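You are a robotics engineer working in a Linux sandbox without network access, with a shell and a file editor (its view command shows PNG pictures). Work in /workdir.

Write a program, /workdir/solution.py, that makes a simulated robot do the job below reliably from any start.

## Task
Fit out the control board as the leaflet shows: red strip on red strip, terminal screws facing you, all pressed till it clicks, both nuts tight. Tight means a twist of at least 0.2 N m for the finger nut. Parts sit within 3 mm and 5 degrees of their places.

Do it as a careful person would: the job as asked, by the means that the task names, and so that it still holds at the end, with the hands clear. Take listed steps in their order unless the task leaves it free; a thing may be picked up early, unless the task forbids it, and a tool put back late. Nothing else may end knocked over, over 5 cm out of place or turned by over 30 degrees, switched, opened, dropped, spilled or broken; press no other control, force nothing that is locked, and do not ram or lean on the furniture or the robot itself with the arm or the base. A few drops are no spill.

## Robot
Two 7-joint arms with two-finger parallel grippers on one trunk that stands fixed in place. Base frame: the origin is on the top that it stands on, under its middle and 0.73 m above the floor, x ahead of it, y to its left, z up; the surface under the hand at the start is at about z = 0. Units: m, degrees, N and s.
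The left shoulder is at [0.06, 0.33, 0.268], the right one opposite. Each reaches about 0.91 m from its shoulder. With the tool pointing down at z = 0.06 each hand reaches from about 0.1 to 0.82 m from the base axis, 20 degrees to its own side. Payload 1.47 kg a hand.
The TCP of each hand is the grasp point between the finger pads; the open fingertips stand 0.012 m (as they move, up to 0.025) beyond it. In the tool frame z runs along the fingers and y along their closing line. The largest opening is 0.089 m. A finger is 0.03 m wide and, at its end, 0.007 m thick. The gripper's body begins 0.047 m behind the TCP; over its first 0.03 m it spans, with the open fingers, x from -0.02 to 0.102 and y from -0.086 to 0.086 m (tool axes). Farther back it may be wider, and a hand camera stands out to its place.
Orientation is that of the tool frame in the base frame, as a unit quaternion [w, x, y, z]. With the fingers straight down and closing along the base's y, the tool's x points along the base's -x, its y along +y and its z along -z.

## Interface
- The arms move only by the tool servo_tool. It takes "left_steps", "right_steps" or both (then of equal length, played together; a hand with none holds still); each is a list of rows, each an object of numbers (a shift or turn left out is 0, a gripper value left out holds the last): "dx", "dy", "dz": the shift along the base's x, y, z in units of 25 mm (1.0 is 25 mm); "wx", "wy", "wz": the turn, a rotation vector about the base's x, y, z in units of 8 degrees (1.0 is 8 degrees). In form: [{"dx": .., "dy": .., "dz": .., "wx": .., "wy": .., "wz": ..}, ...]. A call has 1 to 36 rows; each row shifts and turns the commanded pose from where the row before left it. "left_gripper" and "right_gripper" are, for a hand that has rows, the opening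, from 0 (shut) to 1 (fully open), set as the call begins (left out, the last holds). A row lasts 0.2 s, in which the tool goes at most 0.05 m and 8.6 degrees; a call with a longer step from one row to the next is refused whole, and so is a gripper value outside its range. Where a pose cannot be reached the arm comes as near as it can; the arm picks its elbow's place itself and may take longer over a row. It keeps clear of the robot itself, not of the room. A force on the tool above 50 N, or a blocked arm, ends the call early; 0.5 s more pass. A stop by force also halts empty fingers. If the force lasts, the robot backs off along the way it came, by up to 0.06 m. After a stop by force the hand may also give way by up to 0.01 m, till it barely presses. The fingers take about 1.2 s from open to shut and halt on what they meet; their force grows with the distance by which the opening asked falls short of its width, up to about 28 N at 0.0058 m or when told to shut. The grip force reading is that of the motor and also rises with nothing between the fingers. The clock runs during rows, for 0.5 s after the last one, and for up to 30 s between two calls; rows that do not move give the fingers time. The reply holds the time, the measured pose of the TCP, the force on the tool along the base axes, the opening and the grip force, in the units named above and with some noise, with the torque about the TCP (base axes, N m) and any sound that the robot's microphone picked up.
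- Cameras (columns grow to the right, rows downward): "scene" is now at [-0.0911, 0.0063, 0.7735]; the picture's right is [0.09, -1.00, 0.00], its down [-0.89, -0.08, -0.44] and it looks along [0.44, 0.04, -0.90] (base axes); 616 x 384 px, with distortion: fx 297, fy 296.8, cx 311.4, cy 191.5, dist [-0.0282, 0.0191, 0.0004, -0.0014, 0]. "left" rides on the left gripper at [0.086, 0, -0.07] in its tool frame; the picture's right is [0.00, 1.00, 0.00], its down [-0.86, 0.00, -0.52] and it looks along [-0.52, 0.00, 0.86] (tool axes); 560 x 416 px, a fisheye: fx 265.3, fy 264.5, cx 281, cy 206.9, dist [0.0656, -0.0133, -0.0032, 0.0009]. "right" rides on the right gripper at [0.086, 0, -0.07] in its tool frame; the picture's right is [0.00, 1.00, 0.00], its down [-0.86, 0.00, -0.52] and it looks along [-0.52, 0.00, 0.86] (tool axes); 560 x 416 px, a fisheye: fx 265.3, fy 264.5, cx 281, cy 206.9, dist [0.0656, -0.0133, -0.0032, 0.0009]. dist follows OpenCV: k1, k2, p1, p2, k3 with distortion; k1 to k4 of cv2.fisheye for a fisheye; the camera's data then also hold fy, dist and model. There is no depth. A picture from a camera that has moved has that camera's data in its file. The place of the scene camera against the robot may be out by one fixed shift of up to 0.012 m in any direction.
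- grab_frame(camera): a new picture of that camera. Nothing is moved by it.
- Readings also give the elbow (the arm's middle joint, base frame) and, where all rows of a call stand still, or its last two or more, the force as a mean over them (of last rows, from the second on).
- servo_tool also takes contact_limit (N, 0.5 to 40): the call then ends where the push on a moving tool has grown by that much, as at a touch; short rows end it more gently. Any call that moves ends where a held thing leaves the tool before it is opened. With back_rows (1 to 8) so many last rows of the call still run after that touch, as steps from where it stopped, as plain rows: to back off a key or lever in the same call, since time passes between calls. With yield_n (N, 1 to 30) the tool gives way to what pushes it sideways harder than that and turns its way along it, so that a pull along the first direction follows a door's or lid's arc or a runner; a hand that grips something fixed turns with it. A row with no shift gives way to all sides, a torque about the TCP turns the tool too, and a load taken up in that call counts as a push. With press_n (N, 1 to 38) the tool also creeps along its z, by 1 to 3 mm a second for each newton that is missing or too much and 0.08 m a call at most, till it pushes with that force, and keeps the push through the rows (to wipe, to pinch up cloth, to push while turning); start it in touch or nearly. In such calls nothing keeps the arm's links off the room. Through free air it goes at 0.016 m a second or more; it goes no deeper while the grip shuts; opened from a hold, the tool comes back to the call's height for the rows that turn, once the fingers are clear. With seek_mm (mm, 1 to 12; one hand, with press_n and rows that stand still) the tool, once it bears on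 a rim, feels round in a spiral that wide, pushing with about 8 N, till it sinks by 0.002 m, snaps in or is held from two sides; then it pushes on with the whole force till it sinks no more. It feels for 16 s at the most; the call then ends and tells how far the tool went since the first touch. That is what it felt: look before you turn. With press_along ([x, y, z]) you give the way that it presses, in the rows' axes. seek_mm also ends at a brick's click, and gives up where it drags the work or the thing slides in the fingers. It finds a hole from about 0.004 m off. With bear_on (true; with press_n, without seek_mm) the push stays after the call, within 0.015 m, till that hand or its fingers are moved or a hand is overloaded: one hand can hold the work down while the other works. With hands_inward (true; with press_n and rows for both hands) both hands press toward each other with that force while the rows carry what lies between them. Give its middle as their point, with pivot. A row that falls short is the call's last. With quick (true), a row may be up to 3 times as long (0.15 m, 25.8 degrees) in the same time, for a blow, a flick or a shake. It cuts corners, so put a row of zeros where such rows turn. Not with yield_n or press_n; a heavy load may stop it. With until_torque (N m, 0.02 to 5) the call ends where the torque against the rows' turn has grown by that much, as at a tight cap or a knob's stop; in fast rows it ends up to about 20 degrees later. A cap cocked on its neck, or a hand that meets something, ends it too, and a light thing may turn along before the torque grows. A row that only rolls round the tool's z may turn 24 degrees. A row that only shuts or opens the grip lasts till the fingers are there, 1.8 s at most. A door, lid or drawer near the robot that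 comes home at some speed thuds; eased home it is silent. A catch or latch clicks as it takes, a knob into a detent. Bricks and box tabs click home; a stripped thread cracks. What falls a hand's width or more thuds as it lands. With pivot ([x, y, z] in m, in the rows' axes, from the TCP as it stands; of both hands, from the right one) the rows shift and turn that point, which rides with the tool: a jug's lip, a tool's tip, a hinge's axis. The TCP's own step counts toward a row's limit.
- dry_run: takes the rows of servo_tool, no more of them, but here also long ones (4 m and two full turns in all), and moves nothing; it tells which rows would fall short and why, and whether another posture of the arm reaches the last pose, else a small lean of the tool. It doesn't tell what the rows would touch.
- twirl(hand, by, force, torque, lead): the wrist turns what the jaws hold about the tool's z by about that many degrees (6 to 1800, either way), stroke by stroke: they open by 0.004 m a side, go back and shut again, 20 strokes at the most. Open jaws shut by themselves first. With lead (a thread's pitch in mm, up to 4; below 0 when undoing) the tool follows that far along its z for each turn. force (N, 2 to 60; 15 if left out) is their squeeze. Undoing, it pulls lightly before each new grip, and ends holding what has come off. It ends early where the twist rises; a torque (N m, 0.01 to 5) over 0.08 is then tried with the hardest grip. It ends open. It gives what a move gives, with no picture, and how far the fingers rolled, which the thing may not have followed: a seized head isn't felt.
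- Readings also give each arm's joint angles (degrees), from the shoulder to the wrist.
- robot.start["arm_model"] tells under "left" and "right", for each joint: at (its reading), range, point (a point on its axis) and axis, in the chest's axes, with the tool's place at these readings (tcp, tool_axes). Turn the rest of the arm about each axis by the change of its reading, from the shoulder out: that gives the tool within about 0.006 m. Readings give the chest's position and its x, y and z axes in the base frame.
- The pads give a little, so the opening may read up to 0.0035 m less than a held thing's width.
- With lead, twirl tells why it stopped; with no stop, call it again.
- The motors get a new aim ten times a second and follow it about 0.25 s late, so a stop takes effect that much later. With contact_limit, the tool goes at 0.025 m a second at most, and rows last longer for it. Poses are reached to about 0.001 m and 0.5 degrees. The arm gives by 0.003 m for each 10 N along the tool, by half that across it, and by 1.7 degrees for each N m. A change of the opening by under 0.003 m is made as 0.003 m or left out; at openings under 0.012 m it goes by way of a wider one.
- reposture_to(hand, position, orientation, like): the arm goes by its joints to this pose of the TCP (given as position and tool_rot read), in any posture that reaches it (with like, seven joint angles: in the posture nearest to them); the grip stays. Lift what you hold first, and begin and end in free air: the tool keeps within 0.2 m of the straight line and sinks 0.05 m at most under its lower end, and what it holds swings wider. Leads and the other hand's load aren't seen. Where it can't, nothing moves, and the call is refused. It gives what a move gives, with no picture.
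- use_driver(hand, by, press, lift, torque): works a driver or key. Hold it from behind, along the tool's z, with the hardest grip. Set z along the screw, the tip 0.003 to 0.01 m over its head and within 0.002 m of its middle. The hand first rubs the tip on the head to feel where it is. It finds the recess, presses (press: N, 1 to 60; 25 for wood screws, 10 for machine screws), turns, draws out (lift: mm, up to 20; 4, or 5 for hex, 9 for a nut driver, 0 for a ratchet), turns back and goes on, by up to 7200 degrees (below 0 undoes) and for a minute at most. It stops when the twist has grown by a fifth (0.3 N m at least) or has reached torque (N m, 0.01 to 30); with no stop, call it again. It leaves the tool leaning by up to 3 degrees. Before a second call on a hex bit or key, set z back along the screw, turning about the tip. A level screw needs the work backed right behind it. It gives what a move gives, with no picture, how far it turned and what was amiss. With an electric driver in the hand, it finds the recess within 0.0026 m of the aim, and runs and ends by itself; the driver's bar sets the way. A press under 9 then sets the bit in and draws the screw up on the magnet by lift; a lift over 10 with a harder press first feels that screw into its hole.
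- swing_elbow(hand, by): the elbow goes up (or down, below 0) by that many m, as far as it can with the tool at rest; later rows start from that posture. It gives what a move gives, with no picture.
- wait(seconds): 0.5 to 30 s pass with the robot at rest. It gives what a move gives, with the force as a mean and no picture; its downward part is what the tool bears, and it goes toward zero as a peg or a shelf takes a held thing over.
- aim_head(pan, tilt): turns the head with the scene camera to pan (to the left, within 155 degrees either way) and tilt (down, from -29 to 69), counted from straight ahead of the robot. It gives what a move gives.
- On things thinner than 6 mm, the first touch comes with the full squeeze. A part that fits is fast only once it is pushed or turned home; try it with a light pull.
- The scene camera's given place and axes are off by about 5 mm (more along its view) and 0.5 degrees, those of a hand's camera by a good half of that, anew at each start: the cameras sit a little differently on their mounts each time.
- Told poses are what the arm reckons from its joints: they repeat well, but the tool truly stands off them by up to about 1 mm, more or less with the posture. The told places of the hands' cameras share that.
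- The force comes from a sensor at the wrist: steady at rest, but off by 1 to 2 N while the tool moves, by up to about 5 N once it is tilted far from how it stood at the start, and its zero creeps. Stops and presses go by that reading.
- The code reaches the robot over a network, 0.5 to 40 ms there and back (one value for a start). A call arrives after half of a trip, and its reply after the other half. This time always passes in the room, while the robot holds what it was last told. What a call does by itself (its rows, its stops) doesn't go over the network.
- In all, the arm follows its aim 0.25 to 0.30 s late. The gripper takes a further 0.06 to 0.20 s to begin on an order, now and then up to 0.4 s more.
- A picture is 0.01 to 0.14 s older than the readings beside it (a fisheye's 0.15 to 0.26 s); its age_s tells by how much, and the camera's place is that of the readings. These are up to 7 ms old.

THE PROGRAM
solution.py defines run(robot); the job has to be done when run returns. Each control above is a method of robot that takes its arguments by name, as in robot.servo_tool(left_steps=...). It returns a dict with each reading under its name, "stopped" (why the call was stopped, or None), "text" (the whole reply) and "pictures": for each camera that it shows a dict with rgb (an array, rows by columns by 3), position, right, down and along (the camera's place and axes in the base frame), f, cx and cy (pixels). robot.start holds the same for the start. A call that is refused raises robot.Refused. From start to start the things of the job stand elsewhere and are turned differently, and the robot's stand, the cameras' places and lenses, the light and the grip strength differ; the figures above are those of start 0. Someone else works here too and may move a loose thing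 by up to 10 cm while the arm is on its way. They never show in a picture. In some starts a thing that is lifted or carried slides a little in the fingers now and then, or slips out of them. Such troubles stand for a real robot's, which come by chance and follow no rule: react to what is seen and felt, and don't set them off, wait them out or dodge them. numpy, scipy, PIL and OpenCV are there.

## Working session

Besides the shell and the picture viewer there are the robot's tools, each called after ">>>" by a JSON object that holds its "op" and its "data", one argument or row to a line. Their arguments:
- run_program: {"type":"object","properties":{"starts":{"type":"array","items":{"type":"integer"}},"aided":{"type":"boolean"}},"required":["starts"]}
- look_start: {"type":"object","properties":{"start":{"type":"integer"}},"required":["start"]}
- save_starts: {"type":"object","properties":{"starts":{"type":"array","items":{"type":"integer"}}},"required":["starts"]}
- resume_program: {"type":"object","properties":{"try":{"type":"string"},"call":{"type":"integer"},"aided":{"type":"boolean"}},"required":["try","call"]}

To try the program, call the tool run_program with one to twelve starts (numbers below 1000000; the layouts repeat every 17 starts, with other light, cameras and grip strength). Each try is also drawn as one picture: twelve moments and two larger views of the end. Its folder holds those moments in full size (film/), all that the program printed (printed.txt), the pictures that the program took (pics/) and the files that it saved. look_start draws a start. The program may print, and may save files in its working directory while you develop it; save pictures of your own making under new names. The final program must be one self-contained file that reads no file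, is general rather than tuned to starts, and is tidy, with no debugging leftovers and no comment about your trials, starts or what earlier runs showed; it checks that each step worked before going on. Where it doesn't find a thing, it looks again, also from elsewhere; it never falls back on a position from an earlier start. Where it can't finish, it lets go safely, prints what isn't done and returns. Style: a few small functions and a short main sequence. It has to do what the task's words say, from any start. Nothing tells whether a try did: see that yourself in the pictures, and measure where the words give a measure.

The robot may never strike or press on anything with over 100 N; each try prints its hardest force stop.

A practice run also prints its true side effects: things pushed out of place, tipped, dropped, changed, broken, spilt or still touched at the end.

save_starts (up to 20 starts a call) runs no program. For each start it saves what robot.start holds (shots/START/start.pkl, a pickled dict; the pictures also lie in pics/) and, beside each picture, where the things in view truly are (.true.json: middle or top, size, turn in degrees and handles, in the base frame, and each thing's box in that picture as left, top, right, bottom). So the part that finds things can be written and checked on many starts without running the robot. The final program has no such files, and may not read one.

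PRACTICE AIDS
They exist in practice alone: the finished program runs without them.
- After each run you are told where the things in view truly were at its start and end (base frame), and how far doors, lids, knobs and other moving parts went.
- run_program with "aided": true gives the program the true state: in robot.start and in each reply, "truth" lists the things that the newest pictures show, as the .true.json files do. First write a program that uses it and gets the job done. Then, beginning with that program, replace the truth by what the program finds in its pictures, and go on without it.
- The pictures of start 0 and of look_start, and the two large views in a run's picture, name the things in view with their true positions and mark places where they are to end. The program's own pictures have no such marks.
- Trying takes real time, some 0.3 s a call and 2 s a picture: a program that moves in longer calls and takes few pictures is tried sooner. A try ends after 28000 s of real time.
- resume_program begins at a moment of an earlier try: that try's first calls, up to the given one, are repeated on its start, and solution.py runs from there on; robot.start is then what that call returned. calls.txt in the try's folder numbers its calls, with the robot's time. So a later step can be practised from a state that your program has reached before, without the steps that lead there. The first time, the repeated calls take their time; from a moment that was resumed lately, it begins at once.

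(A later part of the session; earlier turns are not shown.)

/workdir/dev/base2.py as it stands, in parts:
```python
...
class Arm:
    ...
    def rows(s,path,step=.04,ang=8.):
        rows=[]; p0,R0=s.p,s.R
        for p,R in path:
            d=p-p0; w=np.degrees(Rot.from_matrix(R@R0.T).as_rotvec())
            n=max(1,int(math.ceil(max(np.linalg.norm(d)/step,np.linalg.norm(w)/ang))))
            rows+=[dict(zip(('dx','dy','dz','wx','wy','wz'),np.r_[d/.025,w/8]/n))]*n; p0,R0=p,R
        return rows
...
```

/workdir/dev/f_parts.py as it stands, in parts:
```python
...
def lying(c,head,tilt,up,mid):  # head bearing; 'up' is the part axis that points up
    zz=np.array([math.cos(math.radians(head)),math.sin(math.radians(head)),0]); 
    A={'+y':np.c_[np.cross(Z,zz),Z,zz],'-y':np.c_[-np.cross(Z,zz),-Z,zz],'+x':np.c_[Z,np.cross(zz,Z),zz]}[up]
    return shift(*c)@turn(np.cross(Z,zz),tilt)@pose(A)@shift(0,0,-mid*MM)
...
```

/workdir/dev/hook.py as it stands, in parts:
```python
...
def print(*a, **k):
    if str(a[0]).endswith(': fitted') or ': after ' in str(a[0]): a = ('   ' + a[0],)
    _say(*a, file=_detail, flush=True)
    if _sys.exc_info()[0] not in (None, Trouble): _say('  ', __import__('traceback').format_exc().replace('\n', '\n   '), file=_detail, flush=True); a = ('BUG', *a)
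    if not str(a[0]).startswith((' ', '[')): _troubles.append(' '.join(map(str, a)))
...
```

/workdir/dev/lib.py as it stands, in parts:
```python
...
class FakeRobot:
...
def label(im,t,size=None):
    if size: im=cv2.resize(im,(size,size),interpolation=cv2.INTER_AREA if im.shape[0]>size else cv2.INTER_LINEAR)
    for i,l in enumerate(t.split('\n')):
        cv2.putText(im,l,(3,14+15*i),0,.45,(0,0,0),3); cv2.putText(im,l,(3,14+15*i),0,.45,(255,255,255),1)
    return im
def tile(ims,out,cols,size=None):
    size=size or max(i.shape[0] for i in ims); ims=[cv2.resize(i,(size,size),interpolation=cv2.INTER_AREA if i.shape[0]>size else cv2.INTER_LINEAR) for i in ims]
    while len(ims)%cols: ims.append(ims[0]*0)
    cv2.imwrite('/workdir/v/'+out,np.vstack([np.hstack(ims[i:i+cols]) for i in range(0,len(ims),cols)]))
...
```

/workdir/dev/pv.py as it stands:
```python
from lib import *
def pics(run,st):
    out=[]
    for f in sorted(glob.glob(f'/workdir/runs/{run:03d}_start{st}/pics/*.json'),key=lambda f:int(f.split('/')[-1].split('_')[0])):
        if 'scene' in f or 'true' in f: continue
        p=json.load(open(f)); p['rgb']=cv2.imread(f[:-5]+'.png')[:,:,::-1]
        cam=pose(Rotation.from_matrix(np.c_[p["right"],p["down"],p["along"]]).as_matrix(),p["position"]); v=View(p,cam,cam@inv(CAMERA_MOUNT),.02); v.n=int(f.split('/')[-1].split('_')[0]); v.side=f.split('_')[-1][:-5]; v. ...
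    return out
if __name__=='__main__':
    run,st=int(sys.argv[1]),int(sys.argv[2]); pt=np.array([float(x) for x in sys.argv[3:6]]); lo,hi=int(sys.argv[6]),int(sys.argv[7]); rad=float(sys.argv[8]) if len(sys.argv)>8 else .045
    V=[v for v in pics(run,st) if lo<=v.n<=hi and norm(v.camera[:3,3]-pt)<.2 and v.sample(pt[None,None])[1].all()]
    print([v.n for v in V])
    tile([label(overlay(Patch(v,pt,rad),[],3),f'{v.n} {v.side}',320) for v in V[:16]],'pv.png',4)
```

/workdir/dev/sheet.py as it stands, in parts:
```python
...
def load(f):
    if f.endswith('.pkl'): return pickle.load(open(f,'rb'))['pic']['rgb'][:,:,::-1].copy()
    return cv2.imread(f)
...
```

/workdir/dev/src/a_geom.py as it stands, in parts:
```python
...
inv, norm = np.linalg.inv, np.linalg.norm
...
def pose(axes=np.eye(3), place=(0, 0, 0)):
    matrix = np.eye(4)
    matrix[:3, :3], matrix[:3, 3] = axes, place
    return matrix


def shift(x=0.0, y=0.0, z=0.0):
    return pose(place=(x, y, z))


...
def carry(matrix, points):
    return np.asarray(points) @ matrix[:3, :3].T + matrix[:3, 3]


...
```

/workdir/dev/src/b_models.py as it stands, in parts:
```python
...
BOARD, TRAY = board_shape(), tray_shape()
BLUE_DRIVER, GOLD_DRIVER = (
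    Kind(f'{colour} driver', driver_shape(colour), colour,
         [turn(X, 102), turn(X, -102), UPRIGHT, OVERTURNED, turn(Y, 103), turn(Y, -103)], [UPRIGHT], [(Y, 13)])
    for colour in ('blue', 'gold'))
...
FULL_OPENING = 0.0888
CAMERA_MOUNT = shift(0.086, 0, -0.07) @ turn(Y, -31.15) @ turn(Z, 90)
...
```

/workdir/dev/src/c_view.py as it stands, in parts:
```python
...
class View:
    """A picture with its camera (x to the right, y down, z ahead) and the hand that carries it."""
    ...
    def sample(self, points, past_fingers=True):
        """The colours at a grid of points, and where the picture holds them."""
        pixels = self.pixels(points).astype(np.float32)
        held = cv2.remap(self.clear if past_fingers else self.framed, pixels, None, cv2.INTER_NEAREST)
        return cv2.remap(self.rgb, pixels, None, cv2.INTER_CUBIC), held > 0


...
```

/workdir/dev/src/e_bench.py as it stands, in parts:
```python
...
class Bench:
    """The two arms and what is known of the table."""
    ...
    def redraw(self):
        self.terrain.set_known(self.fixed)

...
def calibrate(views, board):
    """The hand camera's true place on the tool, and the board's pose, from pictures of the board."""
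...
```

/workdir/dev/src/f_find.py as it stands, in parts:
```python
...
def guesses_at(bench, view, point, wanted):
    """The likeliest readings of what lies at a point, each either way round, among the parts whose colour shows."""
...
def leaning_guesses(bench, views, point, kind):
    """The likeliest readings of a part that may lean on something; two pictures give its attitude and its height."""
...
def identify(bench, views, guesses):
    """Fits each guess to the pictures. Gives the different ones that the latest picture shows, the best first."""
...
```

```bash
cd /workdir/dev; export OMP_NUM_THREADS=1 OPENBLAS_NUM_THREADS=1; cat > pol.py <<'E'
# polarity of the fitted modules from the pictures of unhooked runs: pol.py RUN START:boardx,boardy ...
from pv import *
run=int(sys.argv[1]); rows=[]
for a in sys.argv[2:]:
    st,xy=a.split(':'); st=int(st); x,y=map(float,xy.split(',')); B=shift(x,y,0)
    V=pics(run,st); last=max(v.n for v in V)
    mid=carry(B,(0.034,0,0.022)); c=[]
    for v in V:
        d=v.camera[:3,3]-mid
        if norm(d)<.2 and .42*last<v.n<.8*last:
            pts=carry(B,np.array([[(0.034,yy,0.022) for yy in np.linspace(-.08,.08,17)]]))
            share=v.sample(pts)[1].mean()
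            if share>.9: c.append((share,v.n,v))
    c=sorted(c,key=lambda t:-t[1])
    # views from the +y side show the red strips
    c=sorted(c,key=lambda t:-(t[2].camera[1,3]-mid[1])+abs(t[2].camera[0,3]-mid[0])*.5)[:2]
    ims=[]
    for _,n,v in c:
        gx,gy=np.meshgrid(np.linspace(.09,-.09,640),np.linspace(.058,-.022,284)); P=carry(B,np.dstack([gy,gx,0*gx+.022]))
        im=v.sample(P)[0]; im=(255*(np.clip(im,0,255)/255)**.65).astype(np.uint8)[:,:,::-1].copy()[:200]; ims.append(label(im,f'{st} #{n}'))
    while len(ims)<2: ims.append(np.zeros((200,640,3),np.uint8))
    rows.append(np.hstack(ims))
cv2.imwrite('/workdir/v/pol.png',np.vstack(rows))
E
python pol.py 35 118:.34,.02 119:.34,.07 120:.34,.02 121:.34,.02 123:.34,.12 124:.29,-.03 125:.34,.02 126:.34,-.08
```

```text
(no output)
```

View /workdir/v/pol.png

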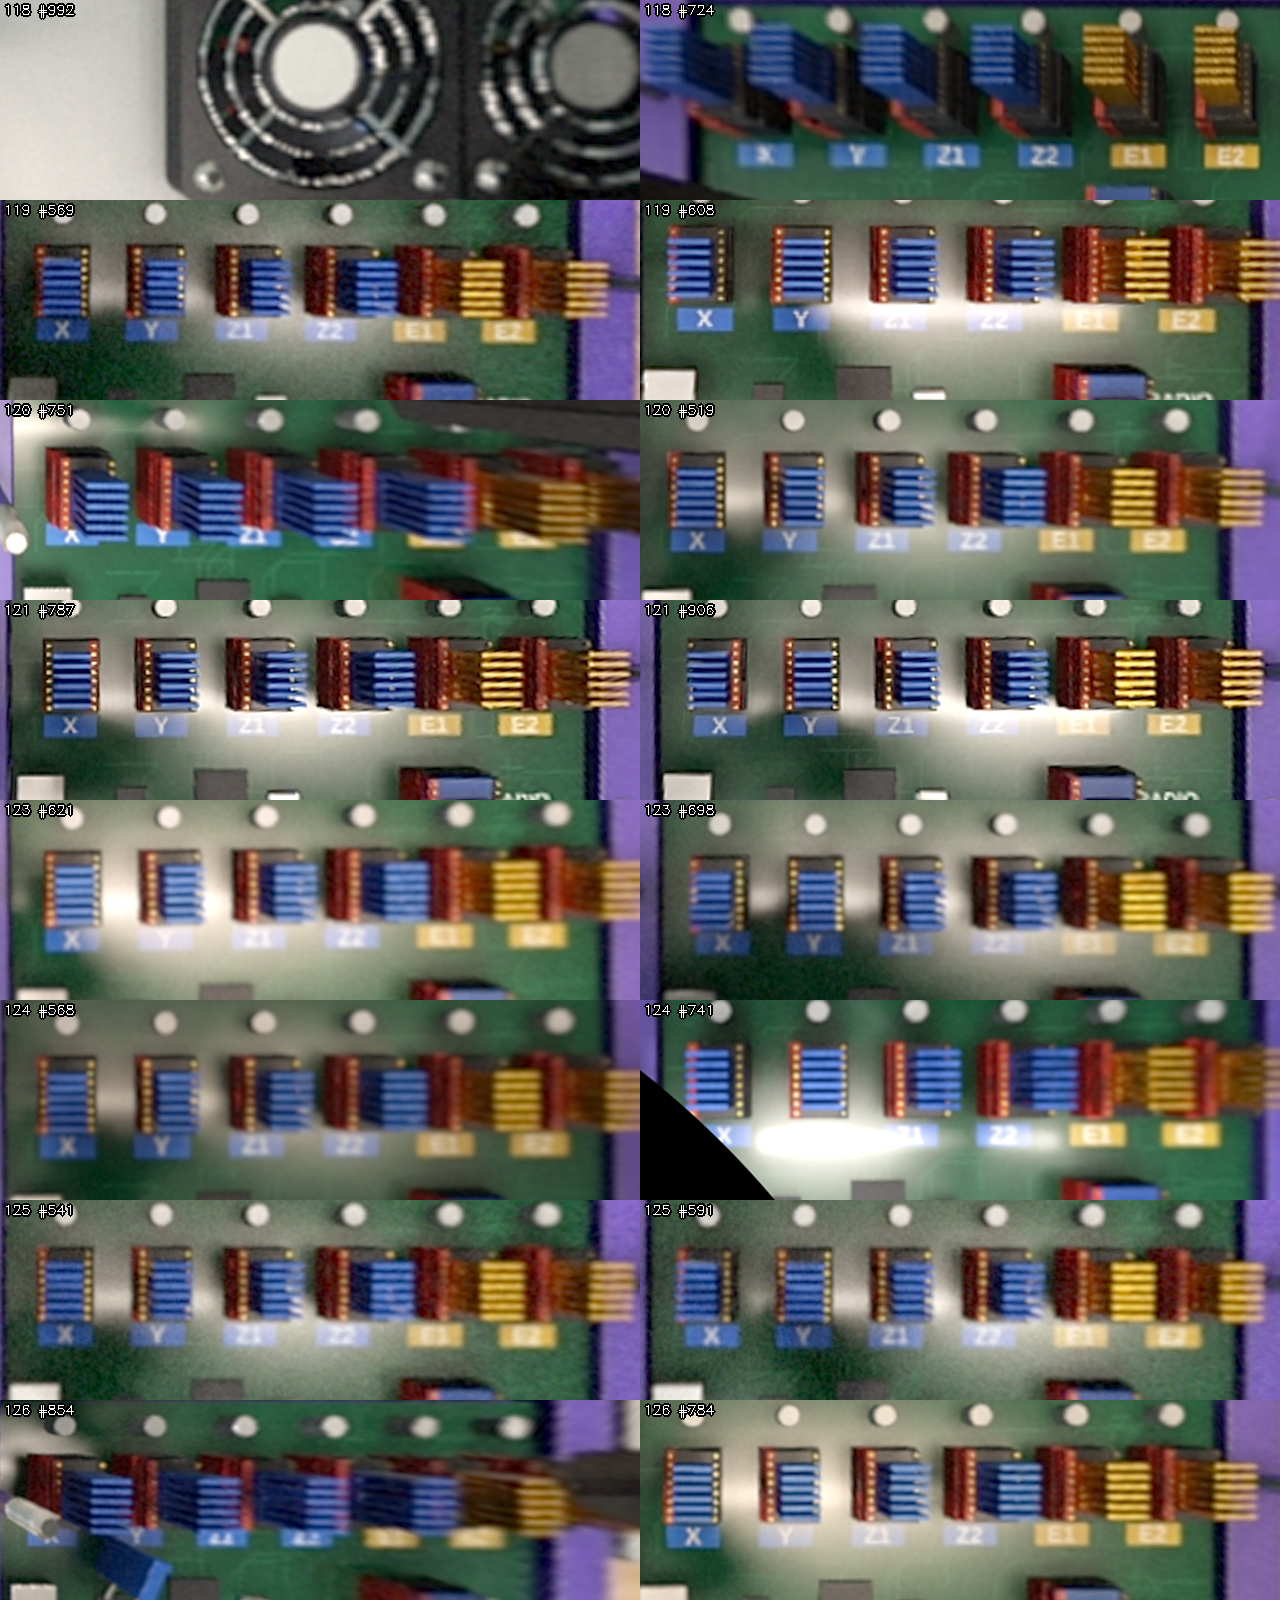

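```bash
cd /workdir/dev; export OMP_NUM_THREADS=1 OPENBLAS_NUM_THREADS=1; ls ../runs/035_start121/pics | grep png | awk -F_ '$1>=60 && $1<=190' | sort -n | tr '\n' ' '; cat > q1.py <<'E'
from pv import *
ims=[]
for st,ns in ((122,(414,427,432,435,448,449,456,457,460)),):
    for v in pics(35,st):
        if v.n in ns: ims.append(label(cv2.resize(v.raw[:,:,::-1].copy(),(426,316)),f'{st} {v.n} {v.side}'))
cv2.imwrite('/workdir/v/q1.png',np.vstack([np.hstack(ims[i:i+3]) for i in range(0,9,3)]))
E
python q1.py; sed -n 130,260p src/c_view.py
```

```text
060_left.png 064_left.png 067_left.png 072_right.png 076_right.png 079_right.png 083_right.png 086_right.png 090_right.png 094_right.png 102_left.png 105_left.png 119_left.png 120_right.png 127_left.png 128_right.png 136_right.png         names = np.array(['wood'] + [name for shape, _ in items for name in shape.materials])
        tints = self.render(items, fine)[0]
        return {name: cv2.resize(np.float32(names == name)[tints], (self.size,) * 2, interpolation=cv2.INTER_AREA)
                for name in set(names)}

    def render(self, items, fine=1):
        """The tint (0 for none) and the inverse depth that (shape, pose) pairs give each pixel."""
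        columns, rows = self.ticks(fine)
        tints, nearness = np.zeros((len(rows),) * 2, np.int32), np.zeros((len(rows),) * 2, np.float32)
        first = 1
        for shape, placed in items:
            ahead = inv(self.camera) @ placed
            back = inv(ahead)
            for solid, tint in zip(shape.solids, shape.tints):
                corners = carry(ahead, solid.corners)
                flat = corners[:, :2] / np.maximum(corners[:, 2:], 1e-4)
                (x0, y0), (x1, y1) = flat.min(0), flat.max(0)
                (left, right), (top, bottom) = columns.searchsorted((x0, x1)), rows.searchsorted((y0, y1))
                if left == right or top == bottom:
                    continue
                planes = solid.planes @ back
                front = planes[:, 3] > 0
                a, b, c = (planes[:, :3] / -(planes[:, 3:] + 1e-12)).T.astype(np.float32)[..., None, None]
                meet = (a * columns[left:right] + c) + b * rows[top:bottom, None]
                entries, window = meet[front], np.s_[top:bottom, left:right]
                entry = entries.min(0, initial=1e6)
                seen = (entry >= meet[~front].max(0)) & (entry > nearness[window]) & front.any()
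                if seen.any():
                    nearness[window][seen] = entry[seen]
                    tints[window][seen] = first + tint[front][entries[:, seen].argmin(0)]
            first += len(shape.materials)
        return tints, nearness


def blur(image, sigma):
    return cv2.GaussianBlur(image, (0, 0), sigma).reshape(image.shape)


def grow(mask, pixels):
    return cv2.dilate(mask.astype(np.uint8), np.ones((2 * pixels + 1,) * 2, np.uint8)) > 0


def compare(patch, scenes, sigma):
    """Least-squares terms for the edges of the first scene, and how much of the patch's edges it explains.
    Each further scene is one step of a variable."""
    fine, size = (1 if sigma > 2 else 2 if patch.size > 130 else 3), patch.size

    def band(image, extra):
        soft = blur(image.astype(np.float32) * patch.usable[..., None], math.hypot(sigma, extra))
        return (soft - blur(soft, 2 + 2 * sigma)).reshape(size * size, -1)

    tints = [patch.render(scene, fine)[0] for scene in scenes]
    used, index = np.unique(tints[0], return_inverse=True)
    cell = np.arange(size * fine) // fine
    cover = np.bincount(((cell[:, None] * size + cell) * len(used) + index).ravel(), minlength=size * size * len(used))
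    basis, seen = band(cover.reshape(size, size, -1) / fine ** 2, LENS_BLUR), band(patch.rgb, 0)
    clear = np.float32(~grow(~patch.usable, 2)).ravel()
    weight = clear
    for _ in range(2):
        solve = np.linalg.solve(basis.T @ (basis * weight[:, None]) + 0.01 * np.eye(len(used)), basis.T * weight)
        colours = solve @ seen
        error = seen - basis @ colours
        misfit = (error ** 2).sum(1) / EDGE_NOISE ** 2
        weight = clear / (1 + misfit)
    palette = np.tile(np.median(colours, 0), (max(t.max() for t in tints) + 1, 1)).astype(np.float32)
    palette[used] = colours
    drawn = [band(cv2.resize(palette[t], (size, size), interpolation=cv2.INTER_AREA), LENS_BLUR) for t in tints]
    slopes = np.array([image - drawn[0] for image in drawn[1:]]).reshape(-1, size * size, 3)
    slopes = (slopes - basis @ (solve @ slopes)).reshape(-1, size * size * 3)
    weighted = slopes * np.repeat(weight, 3) / (EDGE_NOISE * 4 * sigma) ** 2
    gain = (clear * (np.log1p((seen ** 2).sum(1) / EDGE_NOISE ** 2) - np.log1p(misfit))).sum()
    return weighted @ slopes.T, weighted @ error.ravel(), gain


def fit(patches, scene, steps, leeway, sigmas):
    """Variables, starting from zero, at which scene(variables, view) matches the edges in the patches."""
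    steps, values = np.asarray(steps, float), np.zeros(len(steps))
    for sigma in sigmas:
        for _ in range(5):
            steps = -steps
            moves = np.diag(steps * sigma)
            terms = [compare(patch, [scene(values + move, patch.view) for move in (0 * steps, *moves)], sigma)
                     for patch in patches]
            curvature, slope, _ = (sum(term) for term in zip(*terms))
            prior = moves / leeway
            update = 1.3 * np.linalg.solve(curvature + prior @ prior, slope - prior @ (values / leeway))
            values = values + moves @ update
            if np.abs(update).max() < 0.4:
                break
    return values


def refine(patches, items, pivot, leeway, sigmas=(2.1, 1.2, 0.7), fixed=()):
    """The motion that brings (shape, pose) pairs onto their edges; leeway (mm, degrees) is in the pivot's frame."""
    free = np.flatnonzero(leeway)
    step = min(patch.pitch for patch in patches) / MM * 0.7
    steps = np.repeat([step, math.degrees(step * MM / min(items[0][0].radius, patches[0].size * step * MM))], 3)

    def motion(values):
        return pivot @ nudge(np.bincount(free, values, 6)) @ inv(pivot)

    def scene(values, _):
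        return [(shape, motion(values) @ placed) for shape, placed in items] + list(fixed)

    return motion(fit(patches, scene, steps[free], np.array(leeway, float)[free], sigmas))


Sighting = collections.namedtuple('Sighting', 'score match pose')


def best(sightings):
    return max(sightings, key=lambda sighting: sighting.score, default=Sighting(0, 0, pose()))


def search(patch, shape, poses, background=(), slide=0.0):
    """Slides each pose over the patch by colour, and gives a sighting for each: the score is the area (mm2) that
    the shape explains better than the background, the match how well it and its surroundings look."""
    plain, room = patch.unexplained(background), patch.size // 4
    costs = {name: patch.unlike(name) for name in set(shape.materials)}
    merits = {name: plain - cost for name, cost in costs.items()}
    costs['rim'] = 2 * np.maximum(plain - 0.4, 0)
    merits['rim'] = -costs['rim'] / 2
    costs, merits = ({name: np.pad(np.float32(image * patch.usable), room) for name, image in images.items()}
                     for images in (costs, merits))
    usable = np.pad(patch.usable, room)
    for placed in poses:
        covers = patch.materials([(shape, placed)], 2)
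        body = covers.pop('wood') < 1
        if not body.any():
            yield Sighting(0, 0, placed)
            continue
```

View /workdir/v/q1.png

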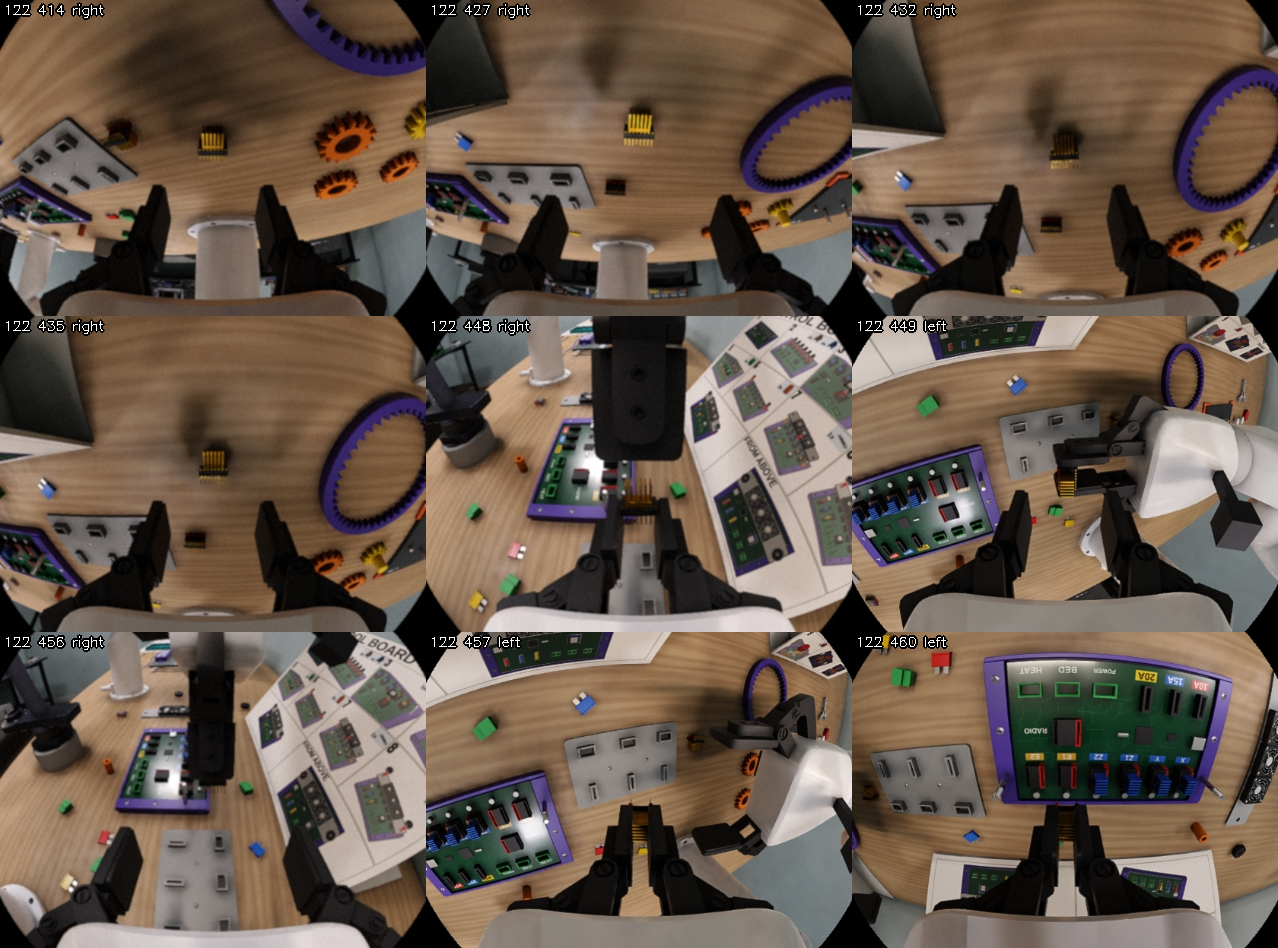

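```bash
cd /workdir/dev; export OMP_NUM_THREADS=1 OPENBLAS_NUM_THREADS=1; sed -n 1,55p src/c_view.py; sed -n 260,300p src/c_view.py; cat > q1.py <<'E'
from pv import *
ims=[]
for st,ns in ((122,(411,414,427,432,435,448,449,456,457,460)),(121,(90,94,102,105,119,120,127,128,136))):
    for v in pics(35,st):
        if v.n in ns:
            tool=v.camera@inv(CAMERA_MOUNT); held=v.n in(448,449,456,457,460,119,120,127,128,136)
            im=v.raw[:,:,::-1]
            if held: im=im[170:330,200:360]
            else: im=im[110:270,200:360]
            im=(255*(cv2.resize(im,(256,256),interpolation=cv2.INTER_CUBIC)/255)**.6).astype(np.uint8)
            ims.append(label(im,f'{st} {v.n} {v.side}'))
tile(ims,'q1.png',5)
E
python q1.py
```

```text
# ---------------------------------------------------------------- colours

WOOD = np.array([190.0, 150.0, 105.0])
PALETTE = {  # in a picture balanced on the wood: colour, least and most light, gloss, spread of the hue
    'wood': (WOOD, 0.3, 1.3, 0.25, 0.036),
    'blue': ((35, 80, 180), 0.15, 1.25, 0.6, 0.075),
    'gold': ((200, 135, 20), 0.2, 1.6, 0.25, 0.07),
    'yellow': ((235, 195, 25), 0.3, 1.3, 0.4, 0.06),
    'orange': ((215, 100, 20), 0.25, 1.25, 0.4, 0.06),
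    'red': ((200, 35, 30), 0.12, 1.3, 0.7, 0.07),
    'green': ((62, 165, 78), 0.12, 1.3, 0.4, 0.085),
    'pcb': ((30, 80, 48), 0.3, 1.3, 0.9, 0.07),
    'purple': ((100, 65, 160), 0.25, 1.3, 0.6, 0.07),
    'black': ((45, 43, 41), 0.05, 1.9, 0, 0.07),
    'hole': ((24, 12, 8), 0.05, 2.5, 0, 0.2),
    'pin': ((170, 135, 55), 0.2, 1.8, 0.2, 0.09),
    'grey': ((188, 177, 162), 0.45, 1.2, 0, 0.04),
    'white': ((225, 215, 200), 0.65, 1.25, 0, 0.05),
    'metal': ((160, 153, 143), 0.3, 1.7, 0, 0.06),
}
GLARE = {'pcb': ('grey', 'white')}


@functools.lru_cache(maxsize=None)
def colour_table(material):
    """For every colour, in steps of four, how unlike the material it is (0 to 1)."""
    colour, least, most, gloss, spread = PALETTE[material]

    def features(rgb):
        level = rgb.max(0) + 25
        return np.float32([(rgb[0] - rgb[1]) / level / spread, (rgb[1] - rgb[2]) / level / spread / 1.2,
                           np.log(level) / 0.2])

    colours = features(np.indices((64, 64, 64)).reshape(3, -1) * 4.0 + 2)
    apart = np.full(64 ** 3, np.inf, np.float32)
    for light, sheen in itertools.product(np.linspace(least ** 0.5, most ** 0.5, 8) ** 2, np.linspace(0, 1, 6)):
        pale = sheen * gloss * min(light, 1.1)
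        shade = np.minimum(light * (np.array(colour) * (1 - pale) + max(*colour, 200) * pale), 255)
        apart = np.minimum(apart, ((colours - features(shade[:, None])) ** 2).sum(0) + 2 * sheen ** 2)
    return apart / (apart + 6)


def balance(rgb):
    """Channel gains that give the wood in a picture its usual colour."""
    pixels = rgb[::3, ::3].reshape(-1, 3).astype(float) + 1
    tone = np.log(pixels[:, :2] / pixels[:, 1:])
    usual = np.log(WOOD[:2] / WOOD[1:])
    for spread in (0.2, 0.12, 0.08):
        wooden = (norm(tone - usual, axis=1) < spread) & (pixels[:, 0] > 70)
        if wooden.sum() < 200:
            return np.ones(3)
        usual = np.median(tone[wooden], 0)
    return WOOD / np.median(pixels[wooden], 0)
            continue
        covers['rim'] = np.float32(grow(body, 1 + round(shape.rim / patch.pitch)) & ~grow(body, 1))
        left, top, width, height = cv2.boundingRect(np.uint8(covers['rim'] + body))
        covers = {name: cover[top:top + height, left:left + width] for name, cover in covers.items() if cover.any()}
        scores = sum(cv2.matchTemplate(merits[name], cover, cv2.TM_CCORR) for name, cover in covers.items())
        moves = (np.indices(scores.shape)[::-1].transpose(1, 2, 0) - [left + room, top + room]) * patch.pitch
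        row, column = np.unravel_index(np.argmax(scores - 1e9 * (norm(moves, axis=-1) > slide + 1e-6)), scores.shape)
        window = np.s_[row:row + height, column:column + width]
        area = sum((cover * usable[window]).sum() for name, cover in covers.items() if name != 'rim')
        wrong = sum((cover * costs[name][window]).sum() for name, cover in covers.items())
        yield Sighting(scores[row, column] * (patch.pitch / MM) ** 2, (area - wrong) / (area + 1),
                       shift(*patch.camera[:3, :2] @ moves[row, column]) @ placed)
```

View /workdir/v/q1.png

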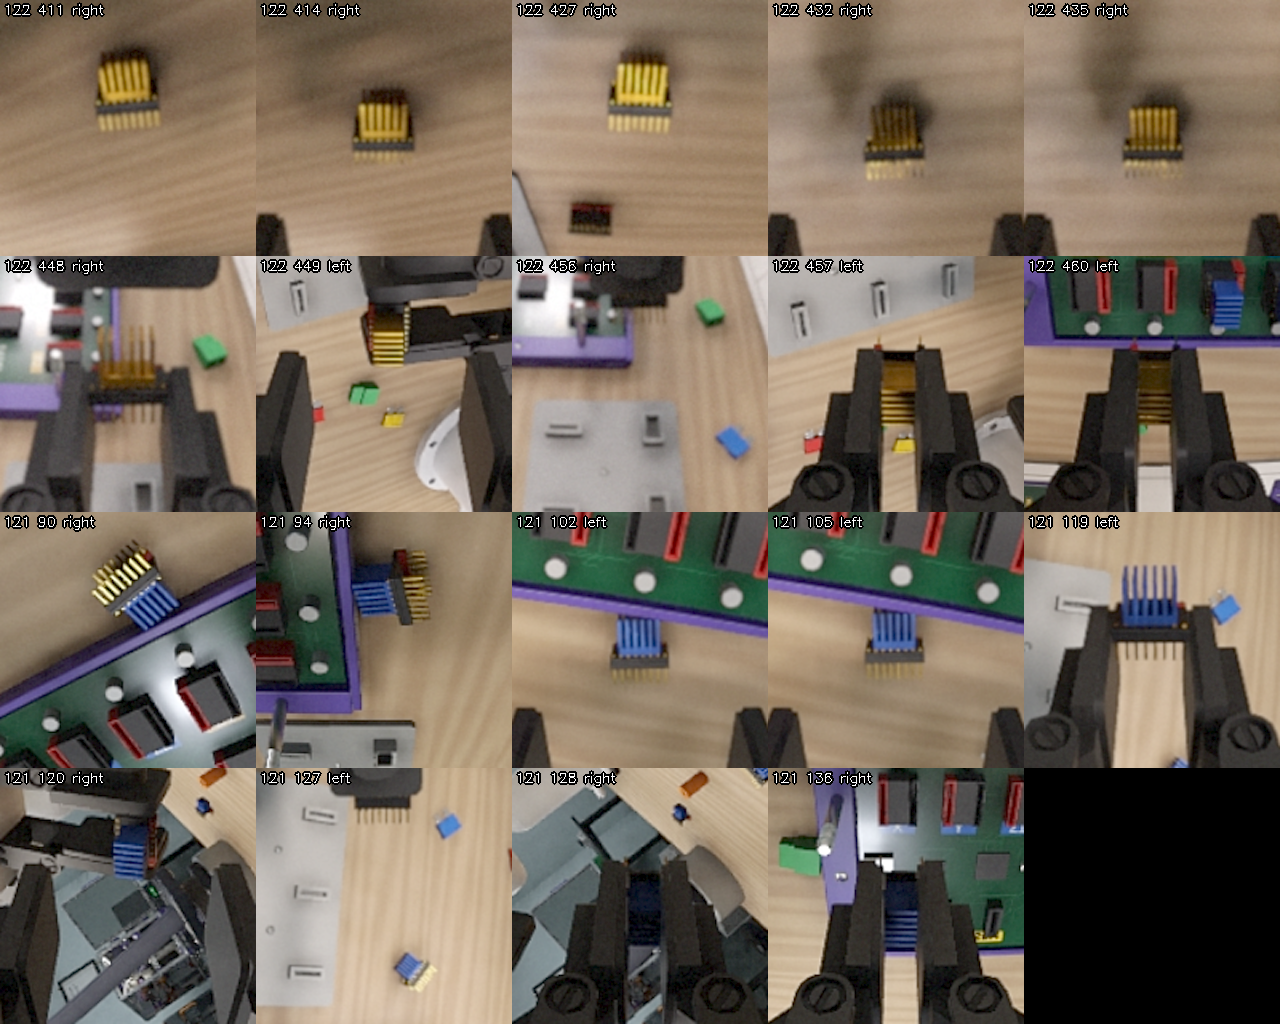

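```bash
cd /workdir/dev; export OMP_NUM_THREADS=1 OPENBLAS_NUM_THREADS=1; cat > q2.py <<'E'
from pv import *
def setup(st,xy):
    V=pics(35,st); f=f'/workdir/v/eye35_{st}.pkl'
    if os.path.exists(f): eye,B=pickle.load(open(f,'rb'))
    else:
        B=shift(*xy,0); eye={}
        for sd in('left','right'):
            C=[v for v in V if v.side==sd and v.n>5][:5]
            C=[View({**v.p},v.camera,v.tool,FULL_OPENING) for v in C]
            eye[sd],B=calibrate(C,B)
        pickle.dump((eye,B),open(f,'wb'))
    b=Bench(FakeRobot(pickle.load(open('/workdir/shots/0/start.pkl','rb')))); b.board=B; b.fitted=[(BOARD,pose())]; b.redraw()
    def view(n,op=FULL_OPENING):
        v=[v for v in V if v.n==n][0]; w=View(v.p,v.tool@eye[v.side],v.tool,op); w.n=n; w.side=v.side; return w
    return b,view
def show(g): print('   ',[(p.kind.name,round(p.score),round(p.match,2),'red up %.2f'%p.pose[2,1],'z %.2f'%p.pose[2,2],(p.middle*1000).round(1)) for p in g])
if __name__=='__main__':
  if sys.argv[1]=='121':
    b,view=setup(121,(.34,.02)); pt=np.array([.421,-.019,.007]); kind=BLUE_DRIVER
    views=[view(90)]; g=guesses_at(b,views[0],pt,kind); show(g); lying=identify(b,views,g); show(lying)
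    views.append(view(94)); lg=leaning_guesses(b,views,pt,kind); show(lg); g=identify(b,views,lg+lying[:3]); show(g)
    for n in(102,105): g=identify(b,views+[view(n,.05)],g[:3]); show(g)
  else:
    b,view=setup(122,(.24,-.03)); kind=GOLD_DRIVER
    v=view(427); d=v.camera[:3,:3]@np.array([0,-.16,1]); pt=v.camera[:3,3]+d*(.007-v.camera[2,3])/d[2]; print(pt)
    views=[v]; g=guesses_at(b,views[0],pt,kind); show(g); g=identify(b,views,g); show(g)
    for n in(432,435): g=identify(b,views+[view(n,.05)],g[:3]); show(g)
E
sed -i 's/v.raw=p\[.rgb.\];/v.raw=p["rgb"]; v.p=p;/' pv.py; (python q2.py 121 > /tmp/a.txt 2>&1 &  python q2.py 122 > /tmp/b.txt 2>&1; wait); cat /tmp/a.txt; echo; cat /tmp/b.txt
```

```text
    [('blue driver', 177, 0.0, 'red up -0.98', 'z -0.21', array([420.3, -18.6,   7.3])), ('blue driver', 125, 0.0, 'red up 0.00', 'z -0.22', array([422.4, -19.8,   9.6])), ('blue driver', 124, 0.0, 'red up 0.00', 'z -0.22', array([422.4, -19.8,   9.6])), ('blue driver', 117, 0.0, 'red up 0.98', 'z -0.21', array([419.9, -19.3,   7.3])), ('blue driver', 69, 0.0, 'red up 0.00', 'z 1.00', array([415. , -21.2,  11.5])), ('15 A fuse', 69, 0.0, 'red up 1.00', 'z 0.03', array([414.8, -18.3,   2.3])), ('radio module', 65, 0.0, 'red up 0.00', 'z -1.00', array([417.3, -18.8,   6.8])), ('gold driver', 62, 0.0, 'red up -0.98', 'z -0.21', array([420.3, -18.6,   7.3]))]
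    [('blue driver', 331, np.float32(0.44), 'red up 0.98', 'z -0.22', array([420. , -18.9,   7.1])), ('blue driver', 299, np.float32(0.54), 'red up -0.98', 'z -0.20', array([421.4, -18.1,   7.2])), ('blue driver', 155, np.float32(0.39), 'red up -0.06', 'z -0.23', array([421.9, -19.5,   9.5])), ('blue driver', 150, np.float32(0.41), 'red up 0.02', 'z -0.25', array([421.7, -19.2,   9.5]))]
    [('blue driver', 0, 0.0, 'red up -0.95', 'z 0.00', array([420.8, -17.9,   8.4])), ('blue driver', 0, 0.0, 'red up -0.21', 'z 0.00', array([421.2, -19.4,   6.6])), ('blue driver', 0, 0.0, 'red up -0.99', 'z 0.00', array([420.5, -18.4,   8.2])), ('blue driver', 0, 0.0, 'red up -0.95', 'z 0.00', array([420.7, -19.4,   7.2])), ('blue driver', 0, 0.0, 'red up -0.99', 'z 0.00', array([420.2, -19.7,   8.2])), ('blue driver', 0, 0.0, 'red up -0.21', 'z 0.00', array([421.7, -18.5,   8. ])), ('blue driver', 0, 0.0, 'red up 0.00', 'z 0.00', array([421. , -19.2,   6.6])), ('blue driver', 0, 0.0, 'red up -0.87', 'z 0.00', array([421. , -20.1,   9. ]))]
    [('blue driver', 621, np.float32(0.65), 'red up -0.99', 'z -0.11', array([421.1, -19.2,   7.6])), ('blue driver', 518, np.float32(0.45), 'red up 0.97', 'z -0.23', array([420.3, -18.9,   7.3])), ('blue driver', 405, np.float32(0.61), 'red up -0.01', 'z 0.01', array([421.4, -18.6,   9.5])), ('blue driver', 402, np.float32(0.58), 'red up -0.18', 'z 0.01', array([421.7, -18.1,  10.6]))]
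    [('blue driver', 960, np.float32(0.67), 'red up -0.99', 'z -0.12', array([421.4, -19.2,   7.8])), ('blue driver', 732, np.float32(0.49), 'red up 0.97', 'z -0.24', array([420.7, -19. ,   7.9])), ('blue driver', 550, np.float32(0.61), 'red up -0.01', 'z 0.02', array([421.4, -18. ,   9.6]))]
    [('blue driver', 982, np.float32(0.68), 'red up -0.99', 'z -0.12', array([421.6, -19.1,   7.9])), ('blue driver', 761, np.float32(0.49), 'red up 0.97', 'z -0.25', array([420.9, -19.1,   8.2])), ('blue driver', 551, np.float32(0.61), 'red up 0.00', 'z 0.01', array([421.4, -17.5,   9.5]))]

[ 0.386 -0.361  0.007]
    [('gold driver', 234, 0.0, 'red up -0.98', 'z -0.21', array([ 385.5, -360.9,    7.3])), ('gold driver', 192, 0.0, 'red up 0.00', 'z -0.22', array([ 387.2, -360.1,    9.6])), ('gold driver', 189, 0.0, 'red up 0.98', 'z -0.21', array([ 385.5, -360.9,    7.3])), ('gold driver', 188, 0.0, 'red up 0.00', 'z -0.22', array([ 387.2, -360.1,    9.6])), ('20 A fuse', 178, 0.0, 'red up 1.00', 'z 0.03', array([ 386.4, -360.9,    2.3])), ('20 A fuse', 170, 0.0, 'red up 1.00', 'z 0.03', array([ 380.6, -360.1,    2.3])), ('20 A fuse', 163, 0.0, 'red up 0.00', 'z 0.03', array([ 391.3, -358.4,    9.2])), ('gold driver', 160, 0.0, 'red up 0.00', 'z 1.00', array([ 391.3, -360.8,   11.5]))]
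    [('gold driver', 522, np.float32(0.63), 'red up -0.98', 'z -0.19', array([ 385.7, -360.5,    7.2])), ('gold driver', 501, np.float32(0.55), 'red up 0.98', 'z -0.19', array([ 385.7, -360.4,    7.2])), ('gold driver', 259, np.float32(0.49), 'red up 0.00', 'z -0.26', array([ 388.2, -360.1,    9.6])), ('gold driver', 252, np.float32(0.5), 'red up 0.00', 'z -0.24', array([ 388.2, -360. ,    9.6])), ('20 A fuse', 226, np.float32(0.43), 'red up 1.00', 'z -0.03', array([ 379.8, -359.7,    2.4])), ('20 A fuse', 209, np.float32(0.48), 'red up -0.01', 'z 0.08', array([ 392.5, -357.8,    9.6])), ('20 A fuse', 206, np.float32(0.54), 'red up 1.00', 'z 0.03', array([ 386.6, -360.6,    1.9])), ('gold driver', 165, np.float32(0.43), 'red up 0.03', 'z 1.00', array([ 390.9, -360.4,   11.3]))]
    [('gold driver', 786, np.float32(0.53), 'red up 0.98', 'z -0.17', array([ 385.8, -360.2,    7.1])), ('gold driver', 763, np.float32(0.63), 'red up -0.99', 'z -0.17', array([ 385.7, -360.3,    7. ])), ('gold driver', 341, np.float32(0.49), 'red up 0.01', 'z -0.28', array([ 388.2, -360.1,    9.7]))]
    [('gold driver', 843, np.float32(0.57), 'red up 0.99', 'z -0.17', array([ 386. , -360.2,    7.3])), ('gold driver', 840, np.float32(0.67), 'red up -0.99', 'z -0.16', array([ 385.5, -360.2,    6.8])), ('gold driver', 414, np.float32(0.54), 'red up 0.04', 'z -0.28', array([ 388.1, -360.2,    9.7]))]
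```

```bash
cd /workdir/dev; export OMP_NUM_THREADS=1 OPENBLAS_NUM_THREADS=1; cat hook.py | head -90; ls ../runs | awk -F_ '$1>=31' | tr '\n' ' '; grep -n "def seatings" -A28 src/g_plan.py; grep -n "def look" -A12 src/d_arm.py; grep -n "def fingers" -A5 src/d_arm.py
```

```text
# ======== development hook (not part of the final program)
import pickle as _pk, time as _tm, sys as _sys, io as _io, zlib as _zl
np.set_printoptions(precision=3, suppress=True, linewidth=200)
cv2.setNumThreads(1)
_say, _detail, _troubles = print, open('detail.txt', 'w'), []
def print(*a, **k):
    if str(a[0]).endswith(': fitted') or ': after ' in str(a[0]): a = ('   ' + a[0],)
    _say(*a, file=_detail, flush=True)
    if _sys.exc_info()[0] not in (None, Trouble): _say('  ', __import__('traceback').format_exc().replace('\n', '\n   '), file=_detail, flush=True); a = ('BUG', *a)
    if not str(a[0]).startswith((' ', '[')): _troubles.append(' '.join(map(str, a)))
class Recorder:
    def __init__(self, robot):
        self.r, self.Refused, self.start = robot, robot.Refused, robot.start
        self.f = open('log.pkl', 'wb'); self.t0 = _tm.time(); self.truth = robot.start.get('truth'); self.tag = ''; self.things = {}; self.n = 0
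        self.put('start', {}, robot.start)
    def put(self, name, args, reply):
        fr = _sys._getframe(2); stack = []
        while fr and len(stack) < 12:
            stack.append(fr.f_code.co_name); fr = fr.f_back
        reply = dict(reply)
        reply['pictures'] = {k: {**p, 'rgb': cv2.imencode('.png', np.asarray(p['rgb']))[1]} for k, p in (reply.get('pictures') or {}).items()}
        _pk.dump(dict(name=name, args=args, reply=reply, real=_tm.time() - self.t0, cpu=_tm.process_time(), stack=stack, tag=self.tag, n=self.n), self.f); self.f.flush()
    def note(self, what, **data):
        _pk.dump(dict(name='note', what=what, data=data, tag=self.tag, n=self.n), self.f); self.f.flush()
    def __getattr__(self, name):
        def call(**args):
            self.n += 1
            try: reply = getattr(self.r, name)(**args)
            except self.Refused as e:
                self.put(name, args, dict(refused=str(e))); raise
            if reply.get('truth') is not None: self.truth = reply['truth']
            self.put(name, args, reply); return reply
        return call
_NAMED = {**{k.name: k for k in KINDS}, **{k.name + '.s': k.shape for k in KINDS}, 'BOARD': BOARD, 'TRAY': TRAY}
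def _name(o): return next(k for k, v in _NAMED.items() if v is o)
def checkpoint(bench, label):
    t = bench.terrain; rec = bench.link.robot
    d = dict(board=bench.board, fitted=[(_name(s), p) for s, p in bench.fitted], scenery=[(_name(s), p) for s, p in bench.scenery], visited=bench.visited,
             parts=[(p.kind.name, p.pose) for p in bench.parts], misses=bench.misses, strange=t.strange > 0, loose=t.loose, n=rec.n,
             rng=bench.chance.bit_generator.state, aims=[a.aim for a in bench.arms], lying=[a.lying for a in bench.arms], arms=[(a.eye, a.load and (a.load[0].name, a.load[1])) for a in bench.arms], readings={k: v for k, v in bench.link.readings.items() if k not in ('pictures',)})
    if getattr(bench, '_saved', None) is not bench.views:
        bench._saved, bench._vf = bench.views, f'views_{rec.n}.pkl'
        open(bench._vf, 'wb').write(_zl.compress(_pk.dumps([{**v.__dict__, 'rgb': v.rgb.astype(np.float16)} for v in bench.views]), 1))
    d['views'] = bench._vf
    open(f'cp_{label}.pkl', 'wb').write(_zl.compress(_pk.dumps(d), 1))
    print(f'[{label}] call {rec.n} t={bench.link.readings["time_s"]:.0f} real={_tm.time() - rec.t0:.0f} cpu={_tm.process_time():.0f}', flush=True)
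def restore(bench, folder, label, readings=False):
    d = _pk.loads(_zl.decompress(open(f'{folder}/cp_{label}.pkl', 'rb').read()))
    bench.board, bench.visited, bench.misses = d['board'], d['visited'], d['misses']
    bench.fitted, bench.scenery = ([(_NAMED[s], p) for s, p in d[k]] for k in ('fitted', 'scenery'))
    bench.parts = [Part(_NAMED[k], p) for k, p in d['parts']]
    bench.redraw(); bench.terrain.set_strange(d['strange']); bench.terrain.loose = d['loose']
    for a, (eye, load) in zip(bench.arms, d['arms']): a.eye, a.load = eye, load and (_NAMED[load[0]], load[1])
    bench.views = []
    for v in _pk.loads(_zl.decompress(open(f'{folder}/{d["views"]}', 'rb').read())):
        w = View.__new__(View); w.__dict__.update(v); w.rgb = w.rgb.astype(np.float32); bench.views.append(w)
    if readings: bench.link.readings = d['readings']
    return d
def _sheet(name, patches, *scenes):
    rows = []
    for scene in ((), *scenes):
        row = []
        for P in patches:
            k = max(1, 300 // P.size); im = np.clip(cv2.resize(P.rgb * (.5 + .5 * P.usable[..., None]).astype(np.float32), None, fx=k, fy=k, interpolation=cv2.INTER_CUBIC), 0, 255)
            im = (255 * (im / 255) ** .7).astype(np.uint8)[:, :, ::-1].copy()
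            if scene:
                t = P.render(scene, k)[0]; e = (t != np.roll(t, 1, 0)) | (t != np.roll(t, 1, 1)); im[e] = im[e] * .4 + np.array([255, 255, 0]) * .6
            row.append(cv2.resize(im, (300, 300), interpolation=cv2.INTER_AREA))
        rows.append(np.hstack(row))
    cv2.imwrite(name, np.hstack(rows), [cv2.IMWRITE_JPEG_QUALITY, 90])
_gauge = gauge
def gauge(holder, views, *a, **k):
    before = holder.load[1]; rec = holder.link.robot
    rec.note('gauge', side=holder.side, kind=holder.load[0].name, grip=before, hands=[(x.tool, x.opening) for x in (holder, holder.other)], eyes={x.side: x.eye for x in (holder, holder.other)})
    try: return _gauge(holder, views, *a, **k)
    finally:
        if holder.load:
            kind, grip = holder.load; c = pose(place=carry(before, kind.shape.middle))
            print('   gauge', rec.n, holder.side, offset(c, grip @ inv(before) @ c).round(1))
            _sheet(f'g_{rec.n:04d}.jpg', [Patch(v, holder.held.middle, kind.shape.radius * 1.8, past_fingers=False) for v in views], [holder.held.item, holder.fingers, holder.other.fingers])
_take = take
def take(bench, arm, hold, part):
    print('   take', bench.link.robot.n, part.kind.name, (part.middle / MM).round(), arm.side, hold.purpose, 'pitch', round(math.degrees(math.asin(hold.tool[2, 0]))), flush=True)
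    return _take(bench, arm, hold, part)
_study = study
def study(bench, point, kind, rigour):
    views, g = _study(bench, point, kind, rigour)
    print('   study', bench.link.robot.n, kind.name, (point / MM).round(), 'views', len(views), [(p.kind.name[:6], round(p.score), round(float(p.match), 2)) for p in g[:3]])
031_start112 032_start112 033_start112 034_start127 034_start128 034_start129 034_start130 034_start131 034_start132 034_start133 034_start134 034_start135 035_start118 035_start119 035_start120 035_start121 035_start122 035_start123 035_start124 035_start125 035_start126 98:def seatings(arm, kind, grip, width, seat):
99-    """The turns of the part with which the arm can bring it to its seat, with their cost, the easiest first."""
100-    options = []
101-    for twin in kind.twins:
102-        tool = seat @ twin @ inv(grip)
103-        strain = max(arm.strain(shift(z=height) @ tool) for height in (0, HOVER))
104-        if strain < math.inf:
105-            options.append((strain + 10 * (arm.terrain.clearance(swept(tool, width, width + RELEASE), 2) < 0), twin))
106-    return sorted(options, key=lambda option: option[0])
107-
108-
109-def receiving_grips(taker, kind, given, width, seat):
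110-    """The grips in which a hand can take a part from the other one and then fit it: (cost, grip, width)."""
111-    found = []
112-    for number, (grip, own_width) in enumerate(kind.grips):
113-        places = seatings(taker, kind, grip, own_width, seat)
114-        if places and not hands_clash(inv(given), width + 0.01, inv(grip), own_width + 0.01):
115-            found.append((places[0][0] + 2 * abs(grip[1, :3] @ given[1, :3]) + number // 2, grip, own_width))
116-    return sorted(found, key=lambda entry: entry[0])
117-
118-
119-def leads_on(arm, part, hold, seat):
120-    """Whether the arm can make a hold and go on from it as intended."""
121-    grip = inv(hold.tool) @ part.pose
122-    if arm.strain(hold.tool) + arm.strain(shift(z=STANDOFF) @ hold.tool) == math.inf:
123-        return False
124-    if hold.purpose == 'fit':
125-        return bool(seatings(arm, part.kind, grip, hold.width, seat))
126-    return hold.purpose != 'pass' or bool(receiving_grips(arm.other, part.kind, grip, hold.width, seat))
148:    def look(self):
149-        picture, camera = self.link.picture(self.side)
150-        tool = pose((camera @ inv(CAMERA_MOUNT))[:3, :3], self.reading('position'))
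151-        return View(picture, tool @ self.eye, tool, self.opening)
152-
153-    # --- kinematics
154-
155-    def chain(self, joints):
156-        """The tool's pose and the places of the joints."""
157-        frame, places = shift(*self.shoulder), []
158-        for number, (angle, link) in enumerate(zip(joints, LINKS)):
159-            frame = frame @ turn(Y if number % 2 else Z * self.sign, angle) @ shift(*link)
160-            places.append(frame[:3, 3])
136:    def fingers(self):
137-        return finger_shape(round(self.opening, 4)), self.tool
138-
139-    @property
140-    def held(self):
141-        kind, grip = self.load
```

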